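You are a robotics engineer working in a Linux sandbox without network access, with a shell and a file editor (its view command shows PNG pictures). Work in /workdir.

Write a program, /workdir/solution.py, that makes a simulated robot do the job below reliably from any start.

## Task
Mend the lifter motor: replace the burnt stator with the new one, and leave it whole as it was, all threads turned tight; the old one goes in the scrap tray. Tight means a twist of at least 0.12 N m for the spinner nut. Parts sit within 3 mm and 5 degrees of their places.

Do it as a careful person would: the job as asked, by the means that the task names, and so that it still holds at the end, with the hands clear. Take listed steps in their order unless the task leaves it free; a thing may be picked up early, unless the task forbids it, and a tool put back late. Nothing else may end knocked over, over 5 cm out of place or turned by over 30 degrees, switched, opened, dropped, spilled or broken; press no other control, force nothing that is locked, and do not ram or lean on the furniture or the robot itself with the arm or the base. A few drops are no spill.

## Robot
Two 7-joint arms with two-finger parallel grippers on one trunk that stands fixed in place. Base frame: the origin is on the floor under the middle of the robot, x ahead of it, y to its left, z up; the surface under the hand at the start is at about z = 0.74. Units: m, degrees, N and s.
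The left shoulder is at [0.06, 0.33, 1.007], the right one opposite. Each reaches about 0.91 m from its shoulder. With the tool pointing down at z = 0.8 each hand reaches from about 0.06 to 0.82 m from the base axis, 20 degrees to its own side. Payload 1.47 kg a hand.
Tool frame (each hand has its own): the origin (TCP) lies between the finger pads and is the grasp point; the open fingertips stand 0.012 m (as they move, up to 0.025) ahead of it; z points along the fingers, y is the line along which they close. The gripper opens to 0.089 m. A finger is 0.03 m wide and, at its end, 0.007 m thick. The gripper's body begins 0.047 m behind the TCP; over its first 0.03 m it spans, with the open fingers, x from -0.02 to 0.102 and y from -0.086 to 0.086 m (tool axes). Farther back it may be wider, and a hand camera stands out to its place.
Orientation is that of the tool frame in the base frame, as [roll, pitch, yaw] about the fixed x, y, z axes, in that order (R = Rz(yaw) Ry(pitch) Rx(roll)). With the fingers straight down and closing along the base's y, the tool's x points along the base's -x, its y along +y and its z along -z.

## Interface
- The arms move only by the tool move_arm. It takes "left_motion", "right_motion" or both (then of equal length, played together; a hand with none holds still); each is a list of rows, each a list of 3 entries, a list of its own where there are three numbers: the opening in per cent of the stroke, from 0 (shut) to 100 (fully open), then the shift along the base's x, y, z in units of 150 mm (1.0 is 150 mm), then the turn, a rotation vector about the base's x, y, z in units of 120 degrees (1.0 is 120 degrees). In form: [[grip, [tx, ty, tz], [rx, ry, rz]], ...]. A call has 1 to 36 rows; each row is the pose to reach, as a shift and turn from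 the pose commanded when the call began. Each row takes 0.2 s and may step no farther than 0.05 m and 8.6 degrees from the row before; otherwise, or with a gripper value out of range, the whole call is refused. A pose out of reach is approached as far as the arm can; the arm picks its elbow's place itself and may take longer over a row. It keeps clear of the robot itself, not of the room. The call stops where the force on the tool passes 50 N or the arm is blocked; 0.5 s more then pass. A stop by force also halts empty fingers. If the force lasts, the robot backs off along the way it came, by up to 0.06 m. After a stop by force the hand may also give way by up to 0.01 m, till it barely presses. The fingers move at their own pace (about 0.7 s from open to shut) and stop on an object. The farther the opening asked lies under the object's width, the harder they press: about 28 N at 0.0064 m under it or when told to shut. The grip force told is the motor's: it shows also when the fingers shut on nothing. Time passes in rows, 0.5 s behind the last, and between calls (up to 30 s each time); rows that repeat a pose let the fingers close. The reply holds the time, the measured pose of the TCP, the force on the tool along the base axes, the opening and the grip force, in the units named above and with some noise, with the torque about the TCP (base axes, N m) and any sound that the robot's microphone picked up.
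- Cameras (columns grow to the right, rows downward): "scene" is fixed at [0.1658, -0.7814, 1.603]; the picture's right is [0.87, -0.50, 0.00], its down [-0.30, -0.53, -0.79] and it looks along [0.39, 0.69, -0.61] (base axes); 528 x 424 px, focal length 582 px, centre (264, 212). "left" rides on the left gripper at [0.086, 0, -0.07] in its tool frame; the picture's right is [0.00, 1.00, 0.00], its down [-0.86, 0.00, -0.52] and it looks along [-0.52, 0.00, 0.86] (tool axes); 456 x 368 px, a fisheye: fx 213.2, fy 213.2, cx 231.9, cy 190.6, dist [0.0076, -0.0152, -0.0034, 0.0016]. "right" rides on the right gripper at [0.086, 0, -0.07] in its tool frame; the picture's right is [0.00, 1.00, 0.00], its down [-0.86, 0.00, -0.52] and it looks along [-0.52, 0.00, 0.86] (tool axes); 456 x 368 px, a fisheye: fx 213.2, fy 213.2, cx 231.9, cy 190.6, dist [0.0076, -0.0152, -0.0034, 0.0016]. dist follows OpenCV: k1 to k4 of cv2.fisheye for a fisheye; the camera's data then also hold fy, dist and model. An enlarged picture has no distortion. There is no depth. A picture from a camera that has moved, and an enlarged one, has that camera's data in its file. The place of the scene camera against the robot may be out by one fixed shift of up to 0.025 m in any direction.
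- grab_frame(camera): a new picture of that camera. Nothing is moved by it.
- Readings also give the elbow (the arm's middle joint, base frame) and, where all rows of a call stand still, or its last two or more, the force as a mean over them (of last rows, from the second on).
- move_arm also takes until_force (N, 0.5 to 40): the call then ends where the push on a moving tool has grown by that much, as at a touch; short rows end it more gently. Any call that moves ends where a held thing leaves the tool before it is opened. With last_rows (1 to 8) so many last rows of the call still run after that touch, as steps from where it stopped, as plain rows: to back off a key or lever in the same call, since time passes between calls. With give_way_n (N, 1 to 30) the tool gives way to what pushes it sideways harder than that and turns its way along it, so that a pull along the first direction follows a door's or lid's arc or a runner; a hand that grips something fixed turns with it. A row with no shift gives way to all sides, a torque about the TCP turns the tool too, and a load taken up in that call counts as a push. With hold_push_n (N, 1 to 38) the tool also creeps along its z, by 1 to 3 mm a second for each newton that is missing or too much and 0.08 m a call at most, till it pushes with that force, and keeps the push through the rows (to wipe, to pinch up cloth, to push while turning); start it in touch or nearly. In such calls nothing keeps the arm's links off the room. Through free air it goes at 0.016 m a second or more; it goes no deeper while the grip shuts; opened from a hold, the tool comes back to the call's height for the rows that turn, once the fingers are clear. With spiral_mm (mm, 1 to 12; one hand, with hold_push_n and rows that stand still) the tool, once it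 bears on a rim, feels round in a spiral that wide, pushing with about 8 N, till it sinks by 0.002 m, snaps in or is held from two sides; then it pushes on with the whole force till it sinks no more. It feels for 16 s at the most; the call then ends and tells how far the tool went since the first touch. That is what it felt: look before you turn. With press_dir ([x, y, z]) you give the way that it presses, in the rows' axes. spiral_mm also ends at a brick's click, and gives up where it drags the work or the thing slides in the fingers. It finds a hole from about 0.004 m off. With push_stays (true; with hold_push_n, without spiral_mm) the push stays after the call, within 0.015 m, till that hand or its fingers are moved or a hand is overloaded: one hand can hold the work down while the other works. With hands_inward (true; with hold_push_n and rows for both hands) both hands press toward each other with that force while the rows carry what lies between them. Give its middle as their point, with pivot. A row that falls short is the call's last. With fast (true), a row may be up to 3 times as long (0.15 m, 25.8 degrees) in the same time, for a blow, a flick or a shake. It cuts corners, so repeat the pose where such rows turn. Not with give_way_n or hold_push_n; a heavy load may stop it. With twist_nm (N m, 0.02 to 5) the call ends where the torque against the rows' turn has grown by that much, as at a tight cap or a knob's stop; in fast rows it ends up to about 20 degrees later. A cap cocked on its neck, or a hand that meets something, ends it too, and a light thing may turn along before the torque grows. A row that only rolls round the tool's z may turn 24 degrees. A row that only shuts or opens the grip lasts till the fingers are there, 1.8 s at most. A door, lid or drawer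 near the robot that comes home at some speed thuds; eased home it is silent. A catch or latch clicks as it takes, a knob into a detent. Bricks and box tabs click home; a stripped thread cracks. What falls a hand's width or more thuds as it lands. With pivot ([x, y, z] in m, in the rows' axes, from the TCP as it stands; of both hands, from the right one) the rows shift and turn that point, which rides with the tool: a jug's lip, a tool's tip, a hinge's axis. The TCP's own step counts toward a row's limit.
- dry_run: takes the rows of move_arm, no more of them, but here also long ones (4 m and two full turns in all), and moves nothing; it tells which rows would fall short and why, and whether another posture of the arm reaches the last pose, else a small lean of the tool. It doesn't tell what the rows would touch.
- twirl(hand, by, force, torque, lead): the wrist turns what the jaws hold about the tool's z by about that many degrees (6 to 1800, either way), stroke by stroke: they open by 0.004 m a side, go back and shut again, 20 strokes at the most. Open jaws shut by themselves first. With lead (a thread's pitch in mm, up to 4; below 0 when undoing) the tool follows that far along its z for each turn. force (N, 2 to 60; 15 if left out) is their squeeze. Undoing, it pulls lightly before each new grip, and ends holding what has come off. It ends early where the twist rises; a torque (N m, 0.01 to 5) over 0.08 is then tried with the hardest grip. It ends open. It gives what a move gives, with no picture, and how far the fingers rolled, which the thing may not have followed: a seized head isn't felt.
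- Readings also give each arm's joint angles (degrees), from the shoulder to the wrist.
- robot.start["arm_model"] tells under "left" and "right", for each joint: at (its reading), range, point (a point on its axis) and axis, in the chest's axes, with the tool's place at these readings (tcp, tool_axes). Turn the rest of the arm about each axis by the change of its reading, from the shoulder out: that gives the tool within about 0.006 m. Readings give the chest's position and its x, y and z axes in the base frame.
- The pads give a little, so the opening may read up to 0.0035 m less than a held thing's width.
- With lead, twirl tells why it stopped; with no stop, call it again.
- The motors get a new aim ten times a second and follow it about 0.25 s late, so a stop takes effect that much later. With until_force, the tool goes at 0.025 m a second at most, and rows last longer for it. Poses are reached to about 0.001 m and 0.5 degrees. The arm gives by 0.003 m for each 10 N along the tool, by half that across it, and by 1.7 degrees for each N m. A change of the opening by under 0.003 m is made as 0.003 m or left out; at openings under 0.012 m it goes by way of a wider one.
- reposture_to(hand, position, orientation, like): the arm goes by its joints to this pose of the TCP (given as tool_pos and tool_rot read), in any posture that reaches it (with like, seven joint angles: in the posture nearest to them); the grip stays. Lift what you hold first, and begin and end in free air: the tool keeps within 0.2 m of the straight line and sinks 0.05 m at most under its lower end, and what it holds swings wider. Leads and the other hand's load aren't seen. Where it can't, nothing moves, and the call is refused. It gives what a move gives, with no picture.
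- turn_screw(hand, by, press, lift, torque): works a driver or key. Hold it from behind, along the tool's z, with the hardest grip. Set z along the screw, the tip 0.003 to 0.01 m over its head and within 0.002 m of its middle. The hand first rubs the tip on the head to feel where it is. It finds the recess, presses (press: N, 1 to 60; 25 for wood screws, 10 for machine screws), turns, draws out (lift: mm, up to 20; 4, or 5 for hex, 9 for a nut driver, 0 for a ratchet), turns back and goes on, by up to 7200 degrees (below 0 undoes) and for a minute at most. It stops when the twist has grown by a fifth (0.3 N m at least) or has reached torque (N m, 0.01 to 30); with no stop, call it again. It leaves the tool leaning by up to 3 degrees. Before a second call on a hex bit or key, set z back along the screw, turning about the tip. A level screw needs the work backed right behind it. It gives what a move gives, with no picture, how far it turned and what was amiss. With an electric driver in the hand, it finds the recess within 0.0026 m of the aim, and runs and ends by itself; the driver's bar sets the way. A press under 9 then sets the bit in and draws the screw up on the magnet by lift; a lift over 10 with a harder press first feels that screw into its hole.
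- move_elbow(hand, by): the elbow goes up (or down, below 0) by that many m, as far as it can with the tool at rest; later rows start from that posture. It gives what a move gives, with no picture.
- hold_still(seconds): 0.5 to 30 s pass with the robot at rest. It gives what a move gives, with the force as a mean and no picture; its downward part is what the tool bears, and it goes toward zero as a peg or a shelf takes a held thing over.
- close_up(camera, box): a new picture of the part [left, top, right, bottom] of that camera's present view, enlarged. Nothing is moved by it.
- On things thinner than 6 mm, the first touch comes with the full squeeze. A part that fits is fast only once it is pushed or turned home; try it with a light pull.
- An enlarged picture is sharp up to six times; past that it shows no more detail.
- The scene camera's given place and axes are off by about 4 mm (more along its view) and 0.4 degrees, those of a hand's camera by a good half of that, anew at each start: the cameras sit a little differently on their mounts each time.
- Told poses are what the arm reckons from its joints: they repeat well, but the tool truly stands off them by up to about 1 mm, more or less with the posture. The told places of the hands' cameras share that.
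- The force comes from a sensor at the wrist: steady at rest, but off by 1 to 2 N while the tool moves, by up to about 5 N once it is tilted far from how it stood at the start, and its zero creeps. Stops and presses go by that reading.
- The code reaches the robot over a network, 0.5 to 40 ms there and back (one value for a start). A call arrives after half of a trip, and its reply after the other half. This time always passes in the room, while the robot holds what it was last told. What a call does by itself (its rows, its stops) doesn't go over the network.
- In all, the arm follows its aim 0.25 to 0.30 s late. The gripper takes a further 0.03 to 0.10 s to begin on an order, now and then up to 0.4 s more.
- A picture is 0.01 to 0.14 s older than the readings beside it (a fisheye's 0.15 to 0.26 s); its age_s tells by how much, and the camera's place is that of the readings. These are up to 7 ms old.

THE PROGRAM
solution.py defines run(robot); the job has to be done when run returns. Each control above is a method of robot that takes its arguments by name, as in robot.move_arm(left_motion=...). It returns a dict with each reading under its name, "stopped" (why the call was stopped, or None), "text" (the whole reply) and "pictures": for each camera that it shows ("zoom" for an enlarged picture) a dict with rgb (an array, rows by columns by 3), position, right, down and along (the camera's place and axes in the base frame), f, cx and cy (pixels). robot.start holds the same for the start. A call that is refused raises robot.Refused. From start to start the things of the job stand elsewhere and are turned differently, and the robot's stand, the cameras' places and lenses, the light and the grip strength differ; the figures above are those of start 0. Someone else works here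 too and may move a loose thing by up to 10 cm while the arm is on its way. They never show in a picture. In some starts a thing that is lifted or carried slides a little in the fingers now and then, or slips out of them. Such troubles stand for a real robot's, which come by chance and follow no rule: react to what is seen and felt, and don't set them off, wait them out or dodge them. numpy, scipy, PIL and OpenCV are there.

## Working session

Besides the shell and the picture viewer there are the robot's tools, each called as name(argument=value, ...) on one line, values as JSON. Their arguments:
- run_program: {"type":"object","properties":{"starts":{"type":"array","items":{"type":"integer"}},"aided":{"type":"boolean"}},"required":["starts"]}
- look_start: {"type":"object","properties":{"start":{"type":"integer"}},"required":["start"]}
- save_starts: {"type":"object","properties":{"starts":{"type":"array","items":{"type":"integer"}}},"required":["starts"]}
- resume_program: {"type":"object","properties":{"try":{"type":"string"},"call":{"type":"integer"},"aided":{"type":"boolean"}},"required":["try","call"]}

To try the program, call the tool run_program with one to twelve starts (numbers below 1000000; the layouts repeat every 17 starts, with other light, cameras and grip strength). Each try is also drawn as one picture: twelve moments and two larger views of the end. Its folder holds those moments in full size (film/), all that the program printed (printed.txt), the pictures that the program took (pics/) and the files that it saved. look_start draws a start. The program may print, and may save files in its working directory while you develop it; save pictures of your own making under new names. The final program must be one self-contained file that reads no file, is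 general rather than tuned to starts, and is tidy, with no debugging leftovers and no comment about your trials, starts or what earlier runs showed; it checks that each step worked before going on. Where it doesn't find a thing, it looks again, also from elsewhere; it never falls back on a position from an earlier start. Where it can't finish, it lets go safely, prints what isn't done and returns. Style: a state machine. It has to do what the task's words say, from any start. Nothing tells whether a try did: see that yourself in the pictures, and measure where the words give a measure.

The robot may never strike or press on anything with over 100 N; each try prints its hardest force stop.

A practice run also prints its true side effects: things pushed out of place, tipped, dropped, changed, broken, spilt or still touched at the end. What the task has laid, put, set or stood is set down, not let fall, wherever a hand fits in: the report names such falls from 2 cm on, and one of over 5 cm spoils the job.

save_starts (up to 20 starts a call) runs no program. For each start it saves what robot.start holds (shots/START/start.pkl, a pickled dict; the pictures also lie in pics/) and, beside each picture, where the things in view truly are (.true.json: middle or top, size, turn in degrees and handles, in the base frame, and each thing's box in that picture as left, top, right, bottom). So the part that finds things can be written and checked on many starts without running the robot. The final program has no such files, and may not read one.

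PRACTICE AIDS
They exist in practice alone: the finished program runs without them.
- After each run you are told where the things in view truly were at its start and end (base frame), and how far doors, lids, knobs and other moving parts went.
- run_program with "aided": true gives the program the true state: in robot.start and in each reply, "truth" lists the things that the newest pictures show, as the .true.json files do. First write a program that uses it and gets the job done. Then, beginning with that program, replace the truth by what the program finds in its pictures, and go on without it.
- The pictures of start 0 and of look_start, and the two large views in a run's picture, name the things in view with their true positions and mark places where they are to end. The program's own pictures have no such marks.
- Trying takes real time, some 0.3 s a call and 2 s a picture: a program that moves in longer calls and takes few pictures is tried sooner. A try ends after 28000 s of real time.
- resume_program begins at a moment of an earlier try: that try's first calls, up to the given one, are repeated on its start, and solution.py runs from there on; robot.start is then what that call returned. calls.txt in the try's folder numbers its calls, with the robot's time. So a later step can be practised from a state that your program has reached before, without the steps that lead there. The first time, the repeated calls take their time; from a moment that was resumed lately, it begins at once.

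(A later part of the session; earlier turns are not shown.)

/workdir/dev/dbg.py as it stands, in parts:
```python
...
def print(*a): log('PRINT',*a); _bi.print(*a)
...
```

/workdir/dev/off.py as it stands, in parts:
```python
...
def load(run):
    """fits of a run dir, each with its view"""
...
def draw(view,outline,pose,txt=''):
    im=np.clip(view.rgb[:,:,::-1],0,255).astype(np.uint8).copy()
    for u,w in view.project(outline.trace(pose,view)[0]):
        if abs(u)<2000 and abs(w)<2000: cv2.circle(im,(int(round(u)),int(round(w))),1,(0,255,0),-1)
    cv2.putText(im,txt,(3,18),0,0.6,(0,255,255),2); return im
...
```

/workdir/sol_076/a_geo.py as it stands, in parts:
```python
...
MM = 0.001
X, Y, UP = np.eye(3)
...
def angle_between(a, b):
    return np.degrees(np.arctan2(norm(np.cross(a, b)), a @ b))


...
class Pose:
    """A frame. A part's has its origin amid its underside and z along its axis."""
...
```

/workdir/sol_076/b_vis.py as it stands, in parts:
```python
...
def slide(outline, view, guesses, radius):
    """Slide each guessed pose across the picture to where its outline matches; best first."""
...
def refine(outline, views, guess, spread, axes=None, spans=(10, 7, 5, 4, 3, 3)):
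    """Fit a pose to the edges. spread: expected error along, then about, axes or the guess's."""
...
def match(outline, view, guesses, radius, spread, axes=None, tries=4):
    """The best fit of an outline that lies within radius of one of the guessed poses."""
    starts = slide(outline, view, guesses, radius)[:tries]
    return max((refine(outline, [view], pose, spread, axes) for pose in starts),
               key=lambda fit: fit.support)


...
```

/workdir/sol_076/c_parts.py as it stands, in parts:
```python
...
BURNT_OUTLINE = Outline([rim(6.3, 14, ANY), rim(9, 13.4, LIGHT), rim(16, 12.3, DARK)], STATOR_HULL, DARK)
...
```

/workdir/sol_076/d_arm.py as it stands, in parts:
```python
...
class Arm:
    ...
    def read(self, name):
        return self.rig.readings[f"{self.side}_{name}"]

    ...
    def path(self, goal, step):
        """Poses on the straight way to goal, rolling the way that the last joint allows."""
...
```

```bash
cd /workdir && cat sol/b_vis.py sol/c_parts.py; cat dev/off.py
```

```text
# ----------------------------------------------------------------------------- vision

# Weights of R, G and B whose sum falls when an edge is crossed outward. ANY takes any edge.
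BLUE, RED = np.array([(-1, 0, 1), (1, -1.3, 0.3)], float)
LIGHT, STEEL, DARK = np.array([(0.33, 0.33, 0.33), (0, 0, 1), (-1, 0, 0)], float)
ANY = np.zeros(3)
# Where an edge is seen from: how far out, and how far up, the face beside it looks.
ALL, NEAR, FAR, TOP = (0, 0), (1, 0), (-1, 0), (0, 1)

Colour = namedtuple("Colour", "hue spread saturation brightness")
Edge = namedtuple("Edge", "points tangents outward tints facing")
Fit = namedtuple("Fit", "pose support")


class View:
    """An enlarged picture with its pinhole camera and the pose of the hand that took it."""

    def __init__(self, picture, eye, tool, balance=1.0):
        self.eye, self.tool = eye, tool
        self.axes = np.array([picture["right"], picture["down"], picture["along"]], float)
        self.focal = picture["f"]
        self.centre = np.array([picture["cx"], picture["cy"]])
        rgb = (picture["rgb"] * np.asarray(balance)).astype(np.float32)
        gain = 200.0 / max(float(np.percentile(rgb.max(axis=2), 90)), 80.0)
        self.rgb = cv2.GaussianBlur(gain * rgb, (0, 0), 1.0)
        self.size = np.array(rgb.shape[1::-1])

    def project(self, points):
        local = (points - self.eye) @ self.axes.T
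        return self.centre + self.focal * local[..., :2] / local[..., 2:]

    def hit(self, pixel, height):
        """Where the ray through a pixel meets a level plane."""
        ray = np.append((np.array(pixel) - self.centre) / self.focal, 1.0) @ self.axes
        return self.eye + ray * (height - self.eye[2]) / ray[2]

    def scale(self, point):
        """Pixels per metre at that point."""
        return self.focal / ((point - self.eye) @ self.axes[2])

    def contains(self, pixels):
        return np.all((pixels > 1) & (pixels < self.size - 2), axis=-1)

    def balance(self, points):
        """Make grey what most of the points show; tells the gains."""
        pixels = self.project(points)
        grey = np.median(sample(self.rgb, pixels[None])[0, self.contains(pixels)], axis=0) + 1.0
        self.rgb *= grey.mean() / grey
        return grey.mean() / grey

    def shows(self, colour, points):
        """Whether the picture has that colour at each of a grid of points."""
        pixels = self.project(points)
        hue, saturation, value = cv2.split(cv2.cvtColor(sample(self.rgb, pixels), cv2.COLOR_RGB2HSV))
        return ((np.abs(wrap(hue - colour.hue)) <= colour.spread) & (saturation >= colour.saturation)
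                & (value <= colour.brightness) & self.contains(pixels))

    def stands_out(self, points):
        """Whether the picture differs from its surroundings at each of a grid of points."""
        pixels = self.project(points)
        rgb = np.minimum(sample(self.rgb, pixels), 255).astype(np.uint8)
        return (norm(rgb - cv2.medianBlur(rgb, 41).astype(float)) > 45) & self.contains(pixels)

    def behind_fingers(self, points):
        """Whether the wide open fingers hide each point."""
        eye, rays = self.tool.inverse()(self.eye), (points - self.eye) @ self.tool.rot
        by_tips = eye + rays * (0.012 - eye[2]) / rays[..., 2:]
        return (by_tips[..., 0] < 0.018) & (np.abs(by_tips[..., 1]) > 0.042)

    def slopes(self, points, normals):
        """How fast each point's image runs along its normal as the point moves."""
        local = (points - self.eye) @ self.axes.T
        radial = -np.sum(normals * local[:, :2], axis=1) / local[:, 2]
        return self.focal / local[:, 2:] * np.column_stack([normals, radial]) @ self.axes


def sample(image, pixels):
    pixels = pixels.astype(np.float32)
    return cv2.remap(image, pixels[..., 0], pixels[..., 1], cv2.INTER_LINEAR,
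                     borderMode=cv2.BORDER_REPLICATE)


def edge(points, tangents, outward, tint, side=ALL):
    return Edge(*np.broadcast_arrays(points * MM, tangents, outward, tint, side[0] * outward + side[1] * UP))


def ring(radius, height, count=180):
    return radius * toward(np.arange(count) * 360.0 / count) + height * UP


def rim(radius, height, tint, side=TOP, count=40, centre=0.0):
    outward = ring(1.0, 0.0, count)
    points = ring(radius, height, count) + centre
    return edge(points, np.cross(UP, outward), outward, tint, side)


def line(start, end, outward, tint, count=12):
    points = np.linspace(start, end, count)
    return edge(points, unit(points[-1] - points[0]), np.array(outward, float), tint)


def silhouette(view, cloud, count=90):
    """Evenly spaced points round the image of a convex body, and their outward normals."""
    pixels = view.project(cloud)
    corners = cv2.convexHull(pixels.astype(np.float32), returnPoints=False)[:, 0]
    corners = np.append(corners, corners[0])
    sides = np.diff(pixels[corners], axis=0)
    way = np.append(0.0, np.cumsum(norm(sides)))
    stops = (np.arange(count) + 0.5) * way[-1] / count
    points = np.column_stack([np.interp(stops, way, column) for column in cloud[corners].T])
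    return points, unit(sides[np.searchsorted(way, stops) - 1, ::-1] * [1, -1])


class Outline:
    """What a thing shows in a picture: the silhouette of its convex hull, and edges on it."""

    def __init__(self, edges=(), hull=(), tint=ANY):
        self.edges = Edge(*map(np.concatenate, zip(*edges))) if edges else None
        self.hull = np.concatenate(hull) * MM if hull else None
        self.tint = tint

    def trace(self, pose, view):
        """Points of the outline in the room, with their image normals and their tints."""
        pieces = []
        if self.hull is not None:
            points, normals = silhouette(view, pose(self.hull))
            pieces.append((points, normals, np.tile(self.tint, (len(points), 1))))
        if self.edges is not None:
            edges = self.edges
            sight = unit(pose.inverse()(view.eye) - edges.points.mean(axis=0))
            seen = edges.facing @ sight >= 0.1 * norm(edges.facing) + 0.3 * np.abs(edges.facing[:, 2])
            points = pose(edges.points[seen])
            tangents, outward = (
                view.project(points + 0.1 * MM * way[seen] @ pose.rot.T) - view.project(points)
                for way in (edges.tangents, edges.outward))
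            normals = unit(tangents[:, ::-1] * [1, -1])
            normals *= np.sign(np.sum(normals * outward, axis=1))[:, None]
            pieces.append((points, normals, edges.tints[seen]))
        return [np.concatenate(column) for column in zip(*pieces)]


def contrast(gradients, tints):
    """Strength of the expected kind of edge, from outward colour gradients (n, k, 3)."""
    tinted = -np.einsum("nkc,nc->nk", gradients, tints)
    return np.where(tints.any(axis=1)[:, None], tinted, 0.6 * norm(gradients))


def find_edges(view, pixels, normals, tints, span):
    """Offset along each normal to the best edge within span pixels, and whether there is one."""
    steps = np.arange(-span, span + 0.1, 0.5)
    colours = sample(view.rgb, pixels[:, None] + steps[:, None] * normals[:, None])
    strength = contrast(np.gradient(colours, 0.5, axis=1), tints)
    before, middle, after = strength[:, :-2], strength[:, 1:-1], strength[:, 2:]
    peaks = (middle >= before) & (middle > after) & (middle > 2.0)
    merit = peaks * np.sqrt(np.abs(middle)) * np.exp(-(steps[1:-1] / span) ** 2)
    best = np.arange(len(pixels)), np.argmax(merit, axis=1)
    bend = np.minimum(before[best] - 2 * middle[best] + after[best], -1e-6)
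    offsets = steps[1:-1][best[1]] + 0.25 * np.clip((before[best] - after[best]) / bend, -1, 1)
    return offsets, peaks[best] & view.contains(pixels)


def slide(outline, view, guesses, radius):
    """Slide each guessed pose across the picture to where its outline matches; best first."""
    span = radius * view.scale(guesses[0].pos)
    pitch = max(span / 16, 1.5)
    steps = np.arange(-span, span + 0.1, pitch)
    shifts = np.array(list(itertools.product(steps, steps)))
    soft = cv2.GaussianBlur(view.rgb, (0, 0), max(0.7 * pitch, 1.5))
    down, right = np.gradient(soft * max(0.7 * pitch, 1.5), axis=(0, 1))
    found = []
    for pose in guesses:
        points, normals, tints = (column[::2] for column in outline.trace(pose, view))
        pixels = view.project(points)[:, None] + shifts
        gradients = (sample(right, pixels) * normals[:, None, :1]
                     + sample(down, pixels) * normals[:, None, 1:])
        scores = np.mean(np.tanh(contrast(gradients, tints) / 12) * view.contains(pixels), axis=0)
        middle = points.mean(axis=0)
        moved = view.hit(view.project(middle) + shifts[np.argmax(scores)], middle[2])
        found.append((scores.max(), pose + (moved - middle)))
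    return [pose for _, pose in sorted(found, key=lambda pair: -pair[0])]


def refine(outline, views, guess, spread, axes=None, spans=(10, 7, 5, 4, 3, 3)):
    """Fit a pose to the edges. spread: expected error along, then about, axes or the guess's."""
    frame = np.kron(np.eye(2), guess.rot if axes is None else axes)
    spread = np.concatenate([spread[:3], np.radians(spread[3:])]) + 1e-7
    prior = frame @ np.diag(spread ** -2.0) @ frame.T
    pose, support = guess, 0.0
    for span in spans:
        rows, misses, matched = [], [], []
        for view in views:
            points, normals, tints = outline.trace(pose, view)
            offsets, found = find_edges(view, view.project(points), normals, tints, span)
            slopes = view.slopes(points, normals)
            rows.append(np.hstack([slopes, np.cross(points - pose.pos, slopes)])[found])
            misses.append(offsets[found])
            matched.append(found & (np.abs(offsets) < 1.5))
        rows, misses = np.concatenate(rows), np.concatenate(misses)
        support = sum(map(np.sum, matched)) / max(sum(map(len, matched)), 60)
        drift = np.append(pose.pos - guess.pos, np.radians(turn_of(pose.rot @ guess.rot.T)))
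        step = np.zeros(6)
        for _ in range(4):
            weights = 0.25 / (1 + ((misses - rows @ step) / (0.3 * span)) ** 2)
            step = np.linalg.solve(rows.T * weights @ rows + prior,
                                   rows.T * weights @ misses - prior @ drift)
        pose = Pose(pose.pos + step[:3], turn(np.degrees(step[3:])) @ pose.rot)
    return Fit(pose, support)


def match(outline, view, guesses, radius, spread, axes=None, tries=4):
    """The best fit of an outline that lies within radius of one of the guessed poses."""
    starts = slide(outline, view, guesses, radius)[:tries]
    return max((refine(outline, [view], pose, spread, axes) for pose in starts),
               key=lambda fit: fit.support)


def patches(view, part, level, ignore=None, any_colour=False):
    """Rough poses of the patches of a part's colour on a level plane, the likeliest first."""
    cell = 1.5 * MM
    columns, rows = np.meshgrid(np.arange(400), np.arange(400))
    corner = view.hit(view.centre, level) - 200 * cell * (X + Y)
    points = corner + cell * np.dstack([columns, rows, 0 * rows])
    mask = view.stands_out(points) if any_colour else view.shows(part.colour, points)
    mask &= ~view.behind_fingers(points)
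    if ignore:
        mask[mask] = ~covered(points[mask], view.eye, ignore)

    def morph(image, operation, size):
        disc = cv2.getStructuringElement(cv2.MORPH_ELLIPSE, (int(size / cell) | 1,) * 2)
        return cv2.morphologyEx(image.astype(np.uint8), operation, disc)

    if any_colour:
        mask = morph(morph(mask, cv2.MORPH_CLOSE, 5 * MM), cv2.MORPH_OPEN, 8 * MM)
    else:
        too_wide = morph(morph(mask, cv2.MORPH_OPEN, part.patch), cv2.MORPH_DILATE, 12 * MM)
        mask = morph(mask & (too_wide == 0), cv2.MORPH_CLOSE, 16 * MM)
    found = []
    for contour in cv2.findContours(mask, cv2.RETR_EXTERNAL, cv2.CHAIN_APPROX_SIMPLE)[0]:
        middle, size, angle = cv2.minAreaRect(contour)
        misfit = norm(np.log((np.sort(size) + 1) * cell / [part.width, part.length]))
        yaw = angle if size[0] > size[1] else angle + 90.0
        found.append((misfit, Pose(corner + cell * np.append(middle, 0.0), turn(yaw * UP))))
    return [pose for misfit, pose in sorted(found, key=lambda pair: pair[0]) if misfit < 1.4]


def bearing(view, colour, centre, radii, period):
    """The azimuth in which a colour runs out from centre."""
    angles = np.arange(360.0)
    rays = centre + np.linspace(*radii, 30)[:, None, None] * toward(angles)
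    cover = view.shows(colour, rays).reshape(-1, period).mean(axis=0)
    offsets = wrap(angles[:period] - angles[:period, None], period)
    peak = np.argmax(np.exp(-(offsets / 6.0) ** 2) @ cover)
    weights = cover * (np.abs(offsets[peak]) < 10)
    return angles[peak] + weights @ offsets[peak] / (weights.sum() + 1e-9)


def teeth(view, pose):
    """A stator's pose, turned by the least angle that puts a tooth on its x axis."""
    angles = np.arange(0.0, 360.0, 2.0)
    shades = sample(view.rgb, view.project(pose(0.0125 * toward(angles) + 0.013 * UP))[None])[0, :, 0]
    phase = np.angle(shades @ np.exp(12j * np.radians(angles)), deg=True) / 12
    return pose @ Pose((0, 0, 0), turn(phase * UP))

# ----------------------------------------------------------------------------- the things

def rings(*profile):
    return [ring(radius, height) for radius, height in profile]


def rounded_box(length, width, corner, height):
    """Points round a rectangle with rounded corners."""
    outward = ring(1.0, 0.0, 72)
    return corner * outward + np.sign(outward) * [length - corner, width - corner, 0] + height * UP


def box_rim(length, width, height, tint):
    """The straight stretches of a level rectangle's edge, given its half sizes."""
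    edges = []
    for out, along, reach, span in ((X, Y, length, width - 7), (Y, X, width, length - 7)):
        for sign in (-1, 1):
            middle = sign * reach * out + height * UP
            edges.append(line(middle - span * along, middle + span * along, sign * out, tint, 24))
    return edges


def finger_outline(gap):
    """The edges of both fingers that a hand's camera sees, in the tool's frame."""
    edges = []
    for sign in (-1, 1):
        corner, mirror = np.array([0, sign * gap / 2, fingertip(gap)]) / MM, np.array([1, sign, 1])
        for start, end, outward in (((16, 7.2, -5), (16, 7.2, -17), Y),
                                    ((15.4, 3, -1.35), (15.4, 6, -1.35), X),
                                    ((9, 0, -1.4), (-9, 0, -1.4), -Y),
                                    ((-14.2, 0, -6), (-14.2, 0, -14), -Y)):
            edges.append(line(corner + mirror * start, corner + mirror * end, mirror * outward, -LIGHT))
    return Outline(edges)


NUT_OUTLINE = Outline([rim(10.05, 11.65, ANY, NEAR, count=60)],
                      rings((9.95, 0.3), (9.95, 11.85), (9.4, 14), (8.67, 17), (6.96, 20),
                            (4.6, 22.5), (1.5, 24.5)))
WASHER_OUTLINE = Outline([rim(4.4, 6, ANY, count=30), rim(10.6, 6, LIGHT, NEAR)],
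                         rings((10.9, 0.1), (10.9, 5.6)), RED)
HUB_OUTLINE = Outline([rim(3.3, 10, -LIGHT, count=30), rim(8.92, 9.6, ANY, count=60),
                       rim(8.9, 0, -BLUE, NEAR)])
BELL_OUTLINE = Outline(
    [rim(3.71, 17.8, -BLUE, count=16, centre=14.05 * toward(60.0 * k + 30)) for k in range(6)]
    + [rim(9.04, 21.3, -BLUE, FAR), rim(2, 46, ANY, count=16), rim(3, 44.7, ANY, FAR, count=24)],
    rings((21.06, 0), (21.06, 16.1), (19.5, 17.8)), BLUE)
POST_OUTLINE = Outline([rim(6.06, 14.5, LIGHT, NEAR), rim(4.83, 17, LIGHT, FAR),
                        rim(3.55, 17, ANY, NEAR), rim(21.07, -0.6, ANY, FAR, count=80)])
STATOR_HULL = rings((17.5, 1.8), (17.45, 12.2))
NEW_OUTLINE = Outline([rim(6.3, 14, ANY), rim(9, 13.4, STEEL, count=60),
                       rim(16, 12.3, -STEEL, count=80), rim(17.35, 12.2, ANY, NEAR, count=60)],
                      STATOR_HULL, ANY)
BURNT_OUTLINE = Outline([rim(6.3, 14, ANY), rim(9, 13.4, LIGHT), rim(16, 12.3, DARK)], STATOR_HULL, DARK)
TRAY_OUTLINE = Outline(box_rim(42, 32, 23.5, -LIGHT) + box_rim(44.9, 34.9, 23.5, RED),
                       [rounded_box(44.9, 34.9, 7, 23.5), rounded_box(43, 33, 7, 1)], RED)
BOARD_OUTLINE = Outline(box_rim(128, 208, -24, BLUE))

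NUT_PROFILE = MM * np.array([(9.9, 0), (9.9, 12), (7, 20), (2, 25)])
WASHER_PROFILE = MM * np.array([(11, 0), (11, 6)])
HUB_PROFILE = MM * np.array([(9, 0), (9, 10)])
BELL_PROFILE = MM * np.array([(21, 0), (21, 16), (19.5, 18), (9, 21.5), (3, 46)])
STATOR_PROFILE = MM * np.array([(9, 0), (17.3, 1.8), (17.3, 12.2), (9, 14)])
TRAY_PROFILE = MM * np.array([(35, 0), (35, 24)])


SOOT, COPPER, COBALT = Colour(0, 180, 0.0, 88), Colour(16, 13, 0.38, 999), Colour(212, 18, 0.25, 999)


class Part:
    """A loose thing.

    patch: no patch of its colour is so wide.
    shares: colours, with the least and the most that it shows of each; most have their own all over.
    edge_on: how much of those it shows when it is seen from the side.
    clarity: the support that a fit of its outline is sure to have in a clear view.
    profile: radii and heights of the circles round it.
    seat: its underside over the stator's. depth: the fingertips over its underside in a grip.
    rests: the tilts at which it is found lying; at the last it lies on its side with no prop.
    sway: from a tilt under this it falls upright.
    spins: the turns about its axis from which a fit has to start.
    bevel: the radius of the bevel in its bore, which alone marks its underside.
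    """

    def __init__(self, name, outline, colour, patch, profile, length=0.0, seat=None, depth=None,
                 rests=(0,), sway=45, spins=(0,), bevel=None, shares=None, edge_on=1.0, clarity=0.76):
        self.name, self.outline, self.colour, self.patch = name, outline, colour, patch
        self.profile, self.seat, self.depth, self.clarity = profile, seat, depth, clarity
        self.rests, self.sway, self.spins, self.bevel, self.edge_on = rests, sway, spins, bevel, edge_on
        self.shares = [(colour, 0.4, 1.0)] if shares is None else shares
        self.width, self.height = profile.max(axis=0) * [2, 1]
        self.length = max(length, self.width)
        self.wall = profile[profile[:, 0] == self.width / 2, 1]
        self.waist = min(self.height / 2, 0.0125)

    def middle(self, pose):
        """The middle of its bulk."""
        return pose.raised(self.waist).pos

    def has_colour(self, view, pose):
        """Whether the picture has the part's colours where that pose would put it."""
        border = silhouette(view, pose(np.concatenate(rings(*self.profile))))[0]
        inside = np.linspace(self.middle(pose) + 0 * border, border, 11)[5:10]
        scale = np.interp(abs(pose.axis @ unit(view.eye - pose.pos)), (0, 1), (self.edge_on, 1))
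        return all(least <= view.shows(colour, inside).mean() / scale <= most
                   for colour, least, most in self.shares)

    def lowest(self, tilt):
        """The height of its lowest point over its origin."""
        return np.min(self.profile @ [-np.sin(np.radians(tilt)), np.cos(np.radians(tilt))])

    def stance(self, rot):
        """Its pose when it touches the plane z = 0, with its middle over the origin."""
        pose = Pose((0, 0, 0), rot).raised(-self.waist)
        return pose + (-pose.pos[2] - self.lowest(pose.tilt)) * UP

    def turned(self, pose, rot):
        """A pose, turned about the part's middle."""
        return Pose(self.middle(pose), rot @ pose.rot).raised(-self.waist)

    def at_rest(self, pose):
        """A pose, tilted to the nearest one in which the part can lie."""
        rest = min(self.rests, key=lambda tilt: abs(tilt - pose.tilt))
        return self.turned(pose, turn((rest - pose.tilt) * unit(np.cross(UP, pose.axis))))

    def flipped(self, pose):
        return self.turned(pose, turn(180 * pose.rot[:, 0]))


NUT = Part("spinner nut", NUT_OUTLINE, Colour(41, 9, 0.54, 999), 0.04, NUT_PROFILE,
           seat=0.0415, depth=0.003, rests=(0, 90), sway=26)
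WASHER = Part("washer", WASHER_OUTLINE, Colour(3, 10, 0.22, 999), 0.035, WASHER_PROFILE,
              seat=0.035, depth=0.001, rests=(0, 90))
PROPELLER = Part("propeller", HUB_OUTLINE, Colour(21, 7, 0.33, 999), 0.035, HUB_PROFILE, length=0.2,
                 seat=0.025, depth=0.002, bevel=4.5, shares=[])  # glare bleaches its hub
BELL = Part("bell", BELL_OUTLINE, COBALT, 0.06, BELL_PROFILE, seat=0.003, depth=0.005,
            rests=(0, 95, 122), sway=44, spins=(0, -20, 20), shares=[(COBALT, 0.2, 1.0)])
BURNT = Part("burnt stator", BURNT_OUTLINE, SOOT, 0.05, STATOR_PROFILE, seat=0.0, depth=0.003,
             rests=(0, 90), shares=[(SOOT, 0.3, 1.0), (COPPER, 0.0, 0.33)], clarity=0.7)
NEW = Part("new stator", NEW_OUTLINE, COPPER, 0.014, STATOR_PROFILE, seat=0.0, depth=0.003,
           rests=(0, 90), bevel=7.3, shares=[(COPPER, 0.27, 1.05), (SOOT, 0.0, 1.3)], edge_on=0.2)
TRAY = Part("scrap tray", TRAY_OUTLINE, Colour(3, 10, 0.35, 999), 0.11, TRAY_PROFILE, length=0.09,
            spins=range(0, 180, 15), clarity=0.5)
OLD_BUILD = [BURNT, BELL, PROPELLER, WASHER, NUT]
NEW_BUILD = [NEW, BELL, PROPELLER, WASHER, NUT]
import glob,pickle,json,cv2,numpy as np
exec(''.join(open(f).read() for f in sorted(glob.glob('/workdir/sol/?_*.py'))))
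np.set_printoptions(precision=4,suppress=True,linewidth=200)
def load(run):
    """fits of a run dir, each with its view"""
    d=run if '/' in run else glob.glob('/workdir/runs/%s*'%run)[0]
    snap,fits=pickle.load(open(d+'/dbg.pkl','rb'))
    if fits and 'pic' not in fits[0]:
        calls=[int(l.split()[0]) for l in open(d+'/calls.txt') if 'close_up' in l]
        pics=dict(zip(calls,sorted(glob.glob(d+'/pics/*zoom.png'))))
    for f in fits:
        if 'pic' in f: p=dict(f['pic']); p['rgb']=cv2.imdecode(p['rgb'],1)
        else:
            p=json.load(open(pics[f['n']][:-3]+'json')); p['rgb']=cv2.imread(pics[f['n']])[:,:,::-1]
        f['view']=View(p,f['eye'],Pose(*f['tool'])); f['P']=Pose(*f['pose']); f['run']=d.split('/')[-1]
    return fits
def draw(view,outline,pose,txt=''):
    im=np.clip(view.rgb[:,:,::-1],0,255).astype(np.uint8).copy()
    for u,w in view.project(outline.trace(pose,view)[0]):
        if abs(u)<2000 and abs(w)<2000: cv2.circle(im,(int(round(u)),int(round(w))),1,(0,255,0),-1)
    cv2.putText(im,txt,(3,18),0,0.6,(0,255,255),2); return im
import sys; sys.path.insert(0,'/workdir/dev'); from mont import mont
def pic(run,n):
    d=glob.glob('/workdir/runs/%s'%run)[0]
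    calls=[int(l.split()[0]) for l in open(d+'/calls.txt') if 'close_up' in l]
    f=dict(zip(calls,sorted(glob.glob(d+'/pics/*zoom.png'))))[min(c for c in calls if c>=n)]
    p=json.load(open(f[:-3]+'json')); p['rgb']=cv2.imread(f)[:,:,::-1]
    return View(p,np.array(p['position']),None)
```

View /workdir/runs/076_start1/fit_124.jpg

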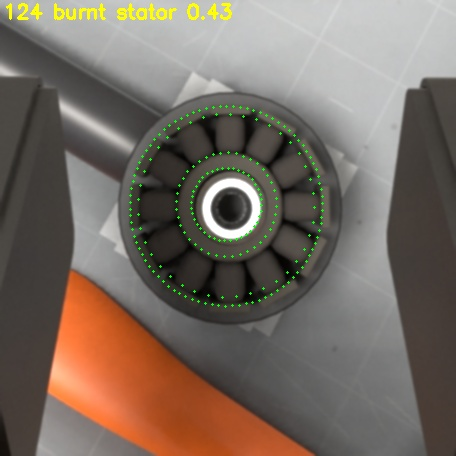

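```bash
cd /workdir && cat dev/dbg.py | head -150; ls runs | sed 's/_.*//' | uniq -c | tail -40 | tr '\n' ' '
```

```text
# ---- DEV ONLY
import pickle as _pk, base64 as _b64, sys as _sys, traceback as _tb, builtins as _bi
np.set_printoptions(precision=4,suppress=True,linewidth=200)
_log=open('log.txt','w'); _N=[0]; _T={}; _FITS=[]; _SNAP={}
def log(*a): _log.write(' '.join(map(str,a))+'\n'); _log.flush()
def print(*a): log('PRINT',*a); _bi.print(*a)
_PARTS={p.name:p for p in OLD_BUILD+[NEW,TRAY]}
_TN={'spinner nut':'spinner nut','washer':'propeller washer','propeller':'lifter propeller','bell':'motor bell','burnt stator':'burnt stator','new stator':'new stator','scrap tray':'scrap tray'}
_ON={id(p.outline):p.name for p in _PARTS.values()}; _ON[id(POST_OUTLINE)]='post'; _ON[id(BOARD_OUTLINE)]='board'
_call=Rig.call
def _c(self,control,**kw):
    _N[0]+=1
    try: rep=_call(self,control,**kw)
    except Trouble as e: log(_N[0],'REFUSED',e); raise
    t=rep.get('truth')
    for o in (t['things'] if isinstance(t,dict) else t or []):
        if 'centre' in o: _T[o['name']]=o
    if control=='close_up': _c.pic=rep['pictures']['zoom']; return rep
    h=kw.get('hand') or ('left' if 'left_motion' in kw else 'right')
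    if h+'_tool_pos' in rep:
        extra=[l[:150] for l in rep['text'].split('\n') if not l.startswith(('left','right','chest','time','stopped'))]
        f=_sys._getframe(1); names=[]
        while f and len(names)<3:
            if f.f_code.co_name not in('<module>','play','<genexpr>','_h','run'): names.append(f.f_code.co_name)
            f=f.f_back
        log(' ',_N[0],'<'.join(names),h[0].upper(),len(kw.get(h+'_motion',[])),rep[h+'_tool_pos'],rep[h+'_tool_rot'],'J7',rep[h+'_joint angles'][6],'E%.2f'%rep[h+'_elbow'][2],'F',rep.get(h+'_mean force',rep[h+'_wrist_force']),'g',rep[h+'_finger_gap'],{k:v for k,v in kw.items() if 'motion' not in k and k!='hand'} or '',('STOP '+rep['stopped'][:(60 if 'as much as was asked' in rep['stopped'] else 300)]) if rep['stopped'] else '',extra or '')
    return rep
Rig.call=_c
_R=[]; _L=['']
_refine=refine
def refine(*a,**k): f=_refine(*a,**k); _R.append(f); return f
_likeliest=likeliest
def likeliest(fits,m): f=_likeliest(fits,m); _L[0]=(_L[0]+' ')*(m>0.1)+'/'.join('%.2f%s'%(g.support,'*'*(g is f)) for g in fits); return f
def _err(part,p):
    o=_T.get(_TN[part.name]); return 'err %s tt %s'%(np.round((p.raised(part.height/2).pos-o['centre'])/MM,1),o['tilt']) if o else ''
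_match=match
def match(outline,view,guesses,*a,**k):
    fit=_match(outline,view,guesses,*a,**k); nm=_ON.get(id(outline),'finger'); p=fit.pose; s=''
    if nm in _PARTS and _TN[nm] in _T:
        o=_T[_TN[nm]]; s='err %s true tilt %s yaw %s'%(np.round((p.raised(_PARTS[nm].height/2).pos-o['centre'])/MM,1),o['tilt'],o['yaw'])
    log(' ',_N[0],'FIT',_sys._getframe(1).f_code.co_name,nm,'%.2f'%fit.support,p.pos,'tilt %.1f yaw %.1f'%(p.tilt,p.yaw),'moved',np.round((p.pos-guesses[0].pos)/MM,1),s)
    im=np.clip(view.rgb[:,:,::-1],0,255).astype(np.uint8).copy()
    for u,w in view.project(outline.trace(p,view)[0]):
        if abs(u)<2000 and abs(w)<2000: cv2.circle(im,(int(round(u)),int(round(w))),1,(0,255,0),-1)
    cv2.putText(im,'%d %s %.2f'%(_N[0],nm,fit.support),(3,18),0,0.65,(0,255,255),2)
    if not _FITS or _FITS[-1]['n']!=_N[0] or fit.support>_FITS[-1]['sup']: cv2.imwrite('fit_%03d.jpg'%_N[0],im); _FITS[:]=[f for f in _FITS if f['n']!=_N[0]]; _FITS.append(dict(sup=fit.support,pic=dict(_c.pic,rgb=cv2.imencode('.png',np.asarray(_c.pic['rgb']))[1]),guess=(guesses[0].pos,guesses[0].rot),n=_N[0],name=nm,eye=view.eye,tool=(view.tool.pos,view.tool.rot),pose=(p.pos,p.rot),truth=dict(_T),by=_sys._getframe(1).f_code.co_name))
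    return fit
def _dump(j):
    b=j.bench; P=lambda p:(p.pos,p.rot)
    return dict(motor=b.motor and P(b.motor),mounted=[p.name for p in b.mounted],loose={p.name:P(v) for p,v in b.loose.items()},yaws={p.name:v for p,v in b.yaws.items()},done=[s.name for s in j.done],
        arms=[dict(posture=a.posture,mount=P(a.mount),told=a.told_mounts,balance=a.balance,opening=a.opening,aim=P(a.aim),lens={k:(v if k!='rgb' else np.zeros(v.shape[:2]+(0,))) for k,v in a.lens.items()}) for a in j.arms],
        start={k:j.rig.robot.start[k] for k in('arm_model','chest position','chest axes')},n=_N[0],slack=b.slackness,py=j.propeller_yaw,heard=j.rig.heard)
def run(robot):
    S=_pk.loads(_b64.b64decode(_RESUME)) if _RESUME else None
    if S:
        robot.start.update(S['start']); robot.start['pictures']={s:a['lens'] for s,a in zip(('left','right'),S['arms'])}; _N[0]=S['n']
    j=Job(robot)
    if S:
        b=j.bench; b.motor=Pose(*S['motor']); b.mounted=[_PARTS[n] for n in S['mounted']]; b.loose={_PARTS[n]:Pose(*v) for n,v in S['loose'].items()}
        b.yaws={_PARTS[n]:v for n,v in S['yaws'].items()}; b.slackness=S['slack']; j.done={State[n] for n in S['done']}; j.propeller_yaw=S.get('py',90.0); j.rig.heard=S.get('heard','')
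        for a,d in zip(j.arms,S['arms']): a.posture=d.get('posture',[93.6,-26.3,-68.6,117.8,-25.5,74.0,0.0]); a.mount=Pose(*d['mount']); a.told_mounts=d['told']; a.opening=d['opening']; a.balance=d.get('balance',a.balance); a.aim=Pose(*d['aim'])
    def wrapped(state,fn):
        def _h(part):
            _SNAP[_N[0]]=_dump(j); log('STATE' if state is not State.REVIEW else ' state',_N[0],state.name,part.name,'t',j.rig.readings['time'])
            return fn(part)
        return _h
    _ms=j.measure_seat
    def ms(arm,part):
        _R.clear(); r=_ms(arm,part); f=max(_R,key=lambda f:f.support)
        log(' ',_N[0],'SEAT',part.name,r,'mounted' if part in j.bench.mounted else 'not','%.2f rise %.1f yaw %.1f'%(f.support,(f.pose.pos[2]-j.bench.motor.pos[2]-part.seat)/MM,j.bench.yaws[part]),'true',_T.get(_TN[part.name],{}).get('foot_top_z')); return r
    j.measure_seat=ms
    _iv=j.inverted
    def iv(arm,part,pose):
        _R.clear(); r=_iv(arm,part,pose)
        if _R: log(' ',_N[0],'BEVEL',part.name,'%.2f'%_R[-1].support,'true tilt',_T.get(_TN[part.name],{}).get('tilt'))
        return r
    j.inverted=iv
    _rg=Bench.righting
    def rg(self,part,arms):
        p=_rg(self,part,arms); t=p and self.loose[part]@p.grip; log('  RIGHTING',part.name,p and (round(p.cost),p.arm.side,'head',round(heading_of(t.rot)),'lean',round(angle_between(t.axis,-UP)*np.sign(t.rot[2,0])),'to tilt',round(p.stance.tilt))); return p
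    Bench.righting=rg
    _mh=j.measure_hold
    def mh():
        a=j.hold.pose; r=_mh(); b=j.hold.pose; log('  HOLD',j.hold.part.name,r,_L[0],'shift',np.round((b.pos-a.pos)/MM,1),'turn %.1f'%angle_between(a.axis,b.axis),_err(j.hold.part,j.hold.arm.pose@b)); return r
    j.measure_hold=mh
    _fd=j.find
    def fd(part):
        a=j.bench.loose.get(part); _fd(part); b=j.bench.pose(part); log('  FOUND',part.name,b.pos,'tilt %.0f'%b.tilt,_L[0],'was',a and np.round((a.pos-b.pos)/MM),_err(part,b))
    j.find=fd
    _plan=Bench.plan
    def plan(self,part,*a,**k):
        p=_plan(self,part,*a,**k); log('  PLAN',part.name,p and (float(round(p.cost,1)),p.arm.side,'head',round(heading_of((self.pose(part)@p.grip).rot)),'lean',round(angle_between(p.grip.axis,-UP)),'off',round(p.grip.inverse().pos[0]*1000),'turn',float(p.turn))); return p
    Bench.plan=plan
    j.handlers[State.SEARCH]=j.find; j.handlers={s:wrapped(s,f) for s,f in j.handlers.items()}
    try: _EXPERIMENT(j) if _EXPERIMENT else j.run()
    except BaseException: print(_tb.format_exc()[-1500:])
    log('END',_N[0],j.rig.readings['time'])
    _pk.dump((_SNAP,_FITS),open('dbg.pkl','wb'))
_RESUME=None; _EXPERIMENT=None
      1 037      12 038       1 039       1 040       1 041       1 042       1 043       6 044       5 045       5 046       1 047       1 048      12 049       1 050      12 051       1 052       1 053      12 054       1 055       1 056      12 057       2 058      12 059       3 060      12 061      12 062       1 063       1 064      12 065       1 066       1 067       1 068       1 069       1 070       1 071       1 072       1 073       1 074       1 075       6 076 
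```

```bash
cd /workdir && cat runs/0[4-7]*/log.txt 2>/dev/null | grep "FIT measure_motor" | python -c "
import sys,re,collections,numpy as np
D=collections.defaultdict(list)
for l in sys.stdin:
    m=re.search(r'measure_motor\s+(.*?)\s+(\d\.\d\d) .*moved \[(.*?)\] err \[(.*?)\]',l)
    if m: D[m[1]].append([float(m[2])]+[float(x) for x in m[3].split()]+[float(x) for x in m[4].split()])
    else:
        m=re.search(r'measure_motor\s+(.*?)\s+(\d\.\d\d) .*moved \[(.*?)\]',l)
        if m: D[m[1]+' noerr'].append([float(m[2])]+[float(x) for x in m[3].split()]+[np.nan]*3)
np.set_printoptions(precision=2,suppress=True,linewidth=200)
for k,v in D.items():
    v=np.array(v); print(k,len(v)); 
    print('  support',np.percentile(v[:,0],[0,5,25,50,100]))
    print('  moved z',np.percentile(v[:,3],[0,2,10,50,90,98,100]))
    print('  err z',np.percentile(v[:,6],[0,2,10,50,90,98,100]))
    if 'burnt' in k: print(v[np.argsort(v[:,0])][:30])
"
```

```text
new stator 18
  support [0.72 0.83 0.88 0.9  0.92]
  moved z [-1.1  -1.07 -0.93  0.05  0.63  0.96  1.1 ]
  err z [-1.6  -1.53 -1.26 -0.5   0.1   0.1   0.1 ]
bell 263
  support [0.38 0.4  0.42 0.52 1.  ]
  moved z [-2.7  -1.25 -0.8   0.    0.78  1.38  3.5 ]
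  err z [-1.8  -1.2  -0.9  -0.1   0.5   0.98  1.5 ]
burnt stator 29
  support [0.41 0.43 0.45 0.7  0.78]
  moved z [-5.9  -2.99 -0.46  0.2   0.52  0.79  0.9 ]
  err z [-7.6  -7.43 -7.14 -0.8   0.3   1.3   1.3 ]
[[ 0.41  0.    0.    0.6  -0.1   1.   -7.  ]
 [ 0.43  0.3   0.6  -5.9  -0.    0.7  -6.6 ]
 [ 0.44  0.3  -0.3  -0.3   0.    0.8  -7.1 ]
 [ 0.44  0.1   0.1  -0.3  -0.2   0.9  -7.3 ]
 [ 0.45 -0.3   0.   -0.7  -0.3   0.8  -7.3 ]
 [ 0.45 -0.2   0.1   0.2  -0.3   1.1  -6.8 ]
 [ 0.45  0.    0.1   0.3  -0.3   0.9  -7.  ]
 [ 0.45  0.1   0.   -0.3  -0.1  -0.   -7.6 ]
 [ 0.58  0.6  -0.4   0.3   0.4  -0.6  -0.4 ]
 [ 0.62 -0.3  -1.5   0.2  -0.2  -0.8   0.1 ]
 [ 0.64 -0.2  -0.7  -0.1  -0.5  -1.1  -0.2 ]
 [ 0.64  0.6  -1.   -0.3  -0.1  -1.3  -0.3 ]
 [ 0.66  0.3   0.2   0.4   0.3  -0.4  -0.2 ]
 [ 0.66  0.4   0.6  -0.2   0.1  -0.3   0.3 ]
 [ 0.7   0.3   0.6  -0.3  -0.5  -0.5  -1.7 ]
 [ 0.7   1.2   0.2   0.2   0.6  -0.2   1.3 ]
 [ 0.72 -0.   -0.6   0.9  -0.4  -0.5  -1.1 ]
 [ 0.72  0.8  -0.6  -0.4   0.1  -0.4  -0.8 ]
 [ 0.72  0.3   0.1   0.5   0.1  -0.8   1.3 ]
 [ 0.73  0.3  -0.4   0.5  -0.3   0.1  -0.5 ]
 [ 0.74  0.5   0.    0.4  -0.2  -0.4  -0.4 ]
 [ 0.74  0.6   0.2   0.5  -0.2  -0.1  -1.  ]
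 [ 0.74 -0.6  -1.2  -0.7  -0.   -0.   -0.5 ]
 [ 0.75  0.8  -0.1   0.2   0.3  -1.1  -0.9 ]
 [ 0.76  0.5   0.1   0.4  -0.1   1.1   0.3 ]
 [ 0.77  0.6  -0.2   0.2  -0.9  -0.8  -1.4 ]
 [ 0.77  0.1   0.6   0.7  -0.5   0.8   0.  ]
 [ 0.78  0.9  -0.3   0.1   0.4  -0.   -0.5 ]
 [ 0.78  0.4   0.4   0.2  -0.2   0.6  -1.3 ]]
post noerr 57
  support [0.93 0.95 0.98 1.   1.  ]
  moved z [-2.1  -1.08 -0.74  0.    0.7   0.99  1.1 ]
  err z [nan nan nan nan nan nan nan]
bell noerr 697
  support [0.38 0.4  0.42 0.52 1.  ]
  moved z [-1.9 -1.2 -0.7  0.   0.8  1.5  2.9]
  err z [nan nan nan nan nan nan nan]
burnt stator noerr 44
  support [0.61 0.62 0.68 0.71 0.81]
  moved z [-0.9  -0.81 -0.6  -0.1   0.57  1.41  1.5 ]
  err z [nan nan nan nan nan nan nan]
[[ 0.61  0.8  -0.2   0.6    nan   nan   nan]
 [ 0.61  0.9  -0.4   0.5    nan   nan   nan]
 [ 0.62  0.4   0.9  -0.3    nan   nan   nan]
 [ 0.63  1.2  -0.1  -0.2    nan   nan   nan]
 [ 0.64  0.8  -0.2  -0.     nan   nan   nan]
 [ 0.66 -0.7  -1.3  -0.1    nan   nan   nan]
 [ 0.66 -1.   -0.2  -0.5    nan   nan   nan]
 [ 0.66  1.3  -1.4  -0.1    nan   nan   nan]
 [ 0.67  0.8  -0.1  -0.3    nan   nan   nan]
 [ 0.67 -0.3   0.4  -0.7    nan   nan   nan]
 [ 0.67 -0.3   0.2  -0.7    nan   nan   nan]
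 [ 0.69  0.3   0.3  -0.3    nan   nan   nan]
 [ 0.69  1.3  -1.3   0.     nan   nan   nan]
 [ 0.69  1.1   0.1  -0.     nan   nan   nan]
 [ 0.69 -0.5  -0.2  -0.1    nan   nan   nan]
 [ 0.7   0.1   0.8   0.7    nan   nan   nan]
 [ 0.7   1.   -0.5  -0.     nan   nan   nan]
 [ 0.7  -0.    0.3  -0.4    nan   nan   nan]
 [ 0.7  -0.4   0.3  -0.4    nan   nan   nan]
 [ 0.7  -0.4  -1.   -0.6    nan   nan   nan]
 [ 0.7   0.1  -0.   -0.1    nan   nan   nan]
 [ 0.71 -1.2  -0.3  -0.6    nan   nan   nan]
 [ 0.71  0.2   1.3   1.5    nan   nan   nan]
 [ 0.71  0.6   0.2  -0.2    nan   nan   nan]
 [ 0.71 -0.2  -0.1  -0.9    nan   nan   nan]
 [ 0.72  0.2  -0.    1.4    nan   nan   nan]
 [ 0.72  0.2   0.4   0.3    nan   nan   nan]
 [ 0.72 -0.5  -0.6  -0.4    nan   nan   nan]
 [ 0.72 -0.1   0.4  -0.     nan   nan   nan]
 [ 0.73 -0.2   1.3   0.2    nan   nan   nan]]
new stator noerr 56
  support [0.86 0.87 0.88 0.89 0.92]
  moved z [-1.8  -1.47 -0.8  -0.1   0.7   1.07  1.4 ]
  err z [nan nan nan nan nan nan nan]
```

```bash
cd /workdir && cat > dev/t_mm.py <<'EOF'
exec(open('dev/off.py').read())
import os
out=[]
for d in sorted(glob.glob('/workdir/runs/0[4-7]*')):
    if not os.path.exists(d+'/dbg.pkl'): continue
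    try: fits=load(d)
    except Exception as e: continue
    for f in fits:
        if f['by']=='measure_motor' and f['name']=='burnt stator' and 'guess' in f:
            g=Pose(*f['guess']); v=f['view']
            res=[]
            for sz in (0.003,0.0002):
                p,s=match(BURNT_OUTLINE,v,[g],0.012,np.array([0.003,0.003,sz,1,1,0]))
                res.append('%.2f %s'%(s,np.round((p.pos-g.pos)/MM,1)))
            p,s=refine(BURNT_OUTLINE,[v],g,np.array([0.003,0.003,0.003,1,1,0]),spans=(5,4,3,3))
            res.append('%.2f %s'%(s,np.round((p.pos-g.pos)/MM,1)))
            st=slide(BURNT_OUTLINE,v,[g],0.012)[0]
            print(f['run'],f['n'],'look %.0f'%angle_between(v.axes[2],-UP),res,'slide',np.round((st.pos-g.pos)/MM,1))
            if f['run']=='076_start1' and f['n']==124:
                p,s=match(BURNT_OUTLINE,v,[g],0.012,np.array([0.003,0.003,0.0002,1,1,0]))
                im=np.clip(v.rgb[:,:,::-1]*2.2,0,255).astype(np.uint8)
                cv2.imwrite('/workdir/m.png',np.hstack([cv2.resize(im,None,fx=1.6,fy=1.6),cv2.resize(draw(v,BURNT_OUTLINE,p,'%.2f'%s),None,fx=1.6,fy=1.6)]))
EOF
python dev/t_mm.py | awk '{print}' | cut -c1-200 | tail -45
```

```text
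051_start500 132 look 1 ['0.67 [ 0.8 -0.1 -0.2]', '0.67 [ 0.9 -0.1 -0. ]', '0.66 [ 0.8 -0.1 -0.2]'] slide [ 0.6 -0.3  0. ]
051_start501 121 look 31 ['0.68 [ 1.3 -1.3 -0. ]', '0.69 [ 1.3 -1.3 -0. ]', '0.27 [-0.1  0.3 -0.8]'] slide [ 1.5 -1.1  0. ]
051_start502 124 look 31 ['0.70 [ 0.1 -0.  -0. ]', '0.70 [ 0.2 -0.  -0. ]', '0.70 [ 0.1 -0.  -0. ]'] slide [-0. -0.  0.]
051_start503 124 look 16 ['0.71 [-1.2 -0.3 -0.7]', '0.71 [-0.9 -0.5 -0.1]', '0.71 [-1.2 -0.3 -0.6]'] slide [-1.4 -0.8  0. ]
051_start504 132 look 16 ['0.80 [ 0.9 -0.2  0.1]', '0.80 [ 0.9 -0.2  0. ]', '0.81 [ 0.9 -0.2  0. ]'] slide [ 0.5 -0.5  0. ]
051_start505 123 look 16 ['0.80 [-0.4  0.1 -0.4]', '0.80 [-0.3  0.2 -0. ]', '0.80 [-0.4  0.1 -0.4]'] slide [-0.5  0.5  0. ]
051_start506 127 look 1 ['0.61 [ 0.8 -0.4  0.5]', '0.63 [ 0.7 -0.3  0.1]', '0.60 [ 0.8 -0.4  0.5]'] slide [ 0.6 -0.4  0. ]
051_start507 121 look 16 ['0.72 [-0.5 -0.6 -0.4]', '0.74 [-0.3 -0.7 -0. ]', '0.71 [-0.5 -0.6 -0.4]'] slide [-0.2 -0.7  0. ]
051_start508 124 look 31 ['0.70 [0.1 0.8 0.7]', '0.67 [-0.4  1.1  0.1]', '0.47 [-1.3  0.9 -1.4]'] slide [-0.4  1.   0. ]
051_start509 132 look 16 ['0.75 [ 0.8 -0.9 -0.5]', '0.75 [ 1.  -0.8 -0.1]', '0.26 [-0.2  0.  -0.5]'] slide [ 1.4 -0.8  0. ]
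051_start510 128 look 31 ['0.74 [-0.1  1.3  0.2]', '0.74 [-0.2  1.2  0. ]', '0.33 [-0.6  0.9 -0.5]'] slide [-0.7  1.2  0. ]
051_start511 132 look 14 ['0.72 [0.1 0.4 0.4]', '0.72 [0.1 0.4 0. ]', '0.71 [0.1 0.4 0.3]'] slide [-0.3  0.6  0. ]
054_start600 127 look 16 ['0.72 [ 0.2 -0.   1.4]', '0.70 [-0.5 -0.3  0.1]', '0.72 [ 0.2 -0.   1.4]'] slide [-0.7 -0.4  0. ]
054_start601 125 look 16 ['0.75 [ 0.7 -0.4 -0.1]', '0.75 [ 0.8 -0.4 -0. ]', '0.76 [ 0.7 -0.4 -0. ]'] slide [ 0.4 -0.6  0. ]
054_start602 124 look 1 ['0.61 [ 0.8 -0.2  0.6]', '0.62 [ 0.6 -0.1  0.1]', '0.61 [ 0.8 -0.2  0.6]'] slide [ 0.3 -1.   0. ]
054_start603 125 look 31 ['0.67 [-0.2  0.5 -0.6]', '0.66 [ 0.2  0.3 -0.1]', '0.68 [-0.2  0.4 -0.7]'] slide [0.2 0.7 0. ]
054_start604 124 look 31 ['0.70 [-0.4 -1.  -0.5]', '0.70 [-0.  -1.1 -0.1]', '0.65 [-0.3 -1.  -0.5]'] slide [-0.2 -0.7  0. ]
054_start605 123 look 16 ['0.71 [-0.4  0.3 -0.4]', '0.70 [-0.2  0.2 -0. ]', '0.70 [-0.4  0.3 -0.4]'] slide [-0.7  0.4  0. ]
054_start606 134 look 16 ['0.77 [-0.5  0.1 -0. ]', '0.77 [-0.5  0.1 -0. ]', '0.77 [-0.5  0.1 -0. ]'] slide [-1. -0.  0.]
054_start607 124 look 16 ['0.81 [-0.  -0.8  0.3]', '0.80 [-0.1 -0.9  0.1]', '0.80 [-0.  -0.8  0.3]'] slide [-0. -1.  0.]
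054_start608 129 look 1 ['0.67 [-0.3  0.2 -0.7]', '0.64 [-0.1  0.1 -0.1]', '0.67 [-0.3  0.2 -0.7]'] slide [-0.4 -0.6  0. ]
054_start609 123 look 16 ['0.75 [-0.3  1.  -0.8]', '0.72 [ 0.1  0.9 -0.1]', '0.74 [-0.3  1.  -0.8]'] slide [0.2 0.7 0. ]
054_start610 128 look 31 ['0.69 [ 0.3  0.3 -0.3]', '0.69 [ 0.5  0.2 -0. ]', '0.70 [ 0.3  0.3 -0.3]'] slide [-0. -0.  0.]
054_start611 130 look 16 ['0.75 [-0.   0.   0.5]', '0.73 [-0.2 -0.1  0.1]', '0.76 [0.  0.  0.5]'] slide [-0.6 -0.4  0. ]
058_start704 123 look 1 ['0.63 [ 1.2 -0.1 -0.2]', '0.63 [ 1.3 -0.1 -0. ]', '0.20 [ 0.8 -0.1  0.4]'] slide [ 1.2 -0.7  0. ]
058_start706 121 look 31 ['0.63 [ 0.4  1.  -0.4]', '0.61 [ 0.6  0.9 -0. ]', '0.63 [ 0.3  1.  -0.4]'] slide [0.2 0.7 0. ]
060_start802 126 look 1 ['0.79 [ 1.4 -0.3  0. ]', '0.77 [ 1.4 -0.4 -0. ]', '0.29 [-0.2  0.3 -0.9]'] slide [ 1.  -0.2  0. ]
060_start807 120 look 31 ['0.71 [-0.2 -0.1 -0.9]', '0.70 [ 0.4 -0.3 -0.1]', '0.71 [-0.2 -0.1 -0.9]'] slide [ 0. -0.  0.]
060_start807 130 look 31 ['0.71 [-0.1  0.4 -0.1]', '0.72 [-0.   0.4 -0. ]', '0.71 [-0.1  0.4 -0. ]'] slide [0.2 0.7 0. ]
060_start808 124 look 31 ['0.68 [-1.1 -0.2 -0.6]', '0.67 [-0.7 -0.3 -0.1]', '0.67 [-1.1 -0.2 -0.6]'] slide [-1.  -0.5  0. ]
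066_start4104 122 look 1 ['0.66 [-0.7 -1.3 -0.1]', '0.66 [-0.7 -1.3 -0. ]', '0.30 [-0.3 -0.  -1.5]'] slide [-0.7 -1.2  0. ]
066_start4104 133 look 1 ['0.70 [ 0.   0.3 -0.3]', '0.70 [ 0.1  0.3 -0. ]', '0.70 [-0.   0.3 -0.4]'] slide [0.4 0.6 0. ]
076_start0 133 look 31 ['0.71 [ 0.8 -0.6 -0.4]', '0.71 [ 1.1 -0.5 -0. ]', '0.72 [ 0.8 -0.6 -0.4]'] slide [ 1.1 -0.2  0. ]
076_start1 124 look 14 ['0.45 [ 0.2  0.6 -5.9]', '0.71 [ 0.3 -0.1  0.1]', '0.71 [ 0.4 -0.1  0.6]'] slide [0.6 0.3 0. ]
076_start1 135 look 14 ['0.43 [-0.3  0.  -0.7]', '0.46 [-0.2  0.1 -0. ]', '0.43 [-0.1  0.1 -0.4]'] slide [0. 0. 0.]
076_start1 145 look 14 ['0.45 [0.  0.1 0.2]', '0.44 [0. 0. 0.]', '0.45 [0.  0.1 0.3]'] slide [ 0. -0.  0.]
076_start1 155 look 14 ['0.46 [ 0.   0.  -0.2]', '0.45 [ 0.   0.1 -0. ]', '0.44 [-0.   0.  -0.3]'] slide [-0.  0.  0.]
076_start1 165 look 14 ['0.44 [ 0.1  0.  -0.4]', '0.44 [0.3 0.1 0. ]', '0.41 [ 0.  -0.  -0.5]'] slide [ 0.3 -0.6  0. ]
076_start1 175 look 14 ['0.41 [0.  0.  0.6]', '0.42 [-0.  0.  0.]', '0.43 [0.  0.1 0.6]'] slide [ 0. -0.  0.]
076_start1 185 look 14 ['0.45 [-0.1  0.1  0.3]', '0.42 [-0.2  0.1  0. ]', '0.44 [-0.1  0.1  0.2]'] slide [0. 0. 0.]
076_start1 195 look 14 ['0.44 [ 0.3 -0.3 -0.4]', '0.44 [ 0.3 -0.3 -0. ]', '0.44 [ 0.1 -0.4 -0.6]'] slide [ 0.3 -0.6  0. ]
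076_start2 124 look 1 ['0.59 [ 0.6 -0.3  0.3]', '0.58 [ 0.5 -0.3  0. ]', '0.58 [ 0.6 -0.4  0.3]'] slide [ 0.6 -0.3  0. ]
076_start3 126 look 1 ['0.75 [-0.6 -1.2 -0.7]', '0.77 [-0.5 -1.1 -0.1]', '0.37 [-1.  -0.8 -5.2]'] slide [-0.3 -1.   0. ]
076_start4 128 look 16 ['0.78 [0.5 0.4 0.2]', '0.77 [0.4 0.3 0. ]', '0.77 [0.4 0.4 0.2]'] slide [0.7 0.4 0. ]
076_start5 123 look 16 ['0.76 [0.5 0.1 0.4]', '0.77 [0.3 0.  0. ]', '0.74 [0.5 0.1 0.3]'] slide [ 0. -0.  0.]
```

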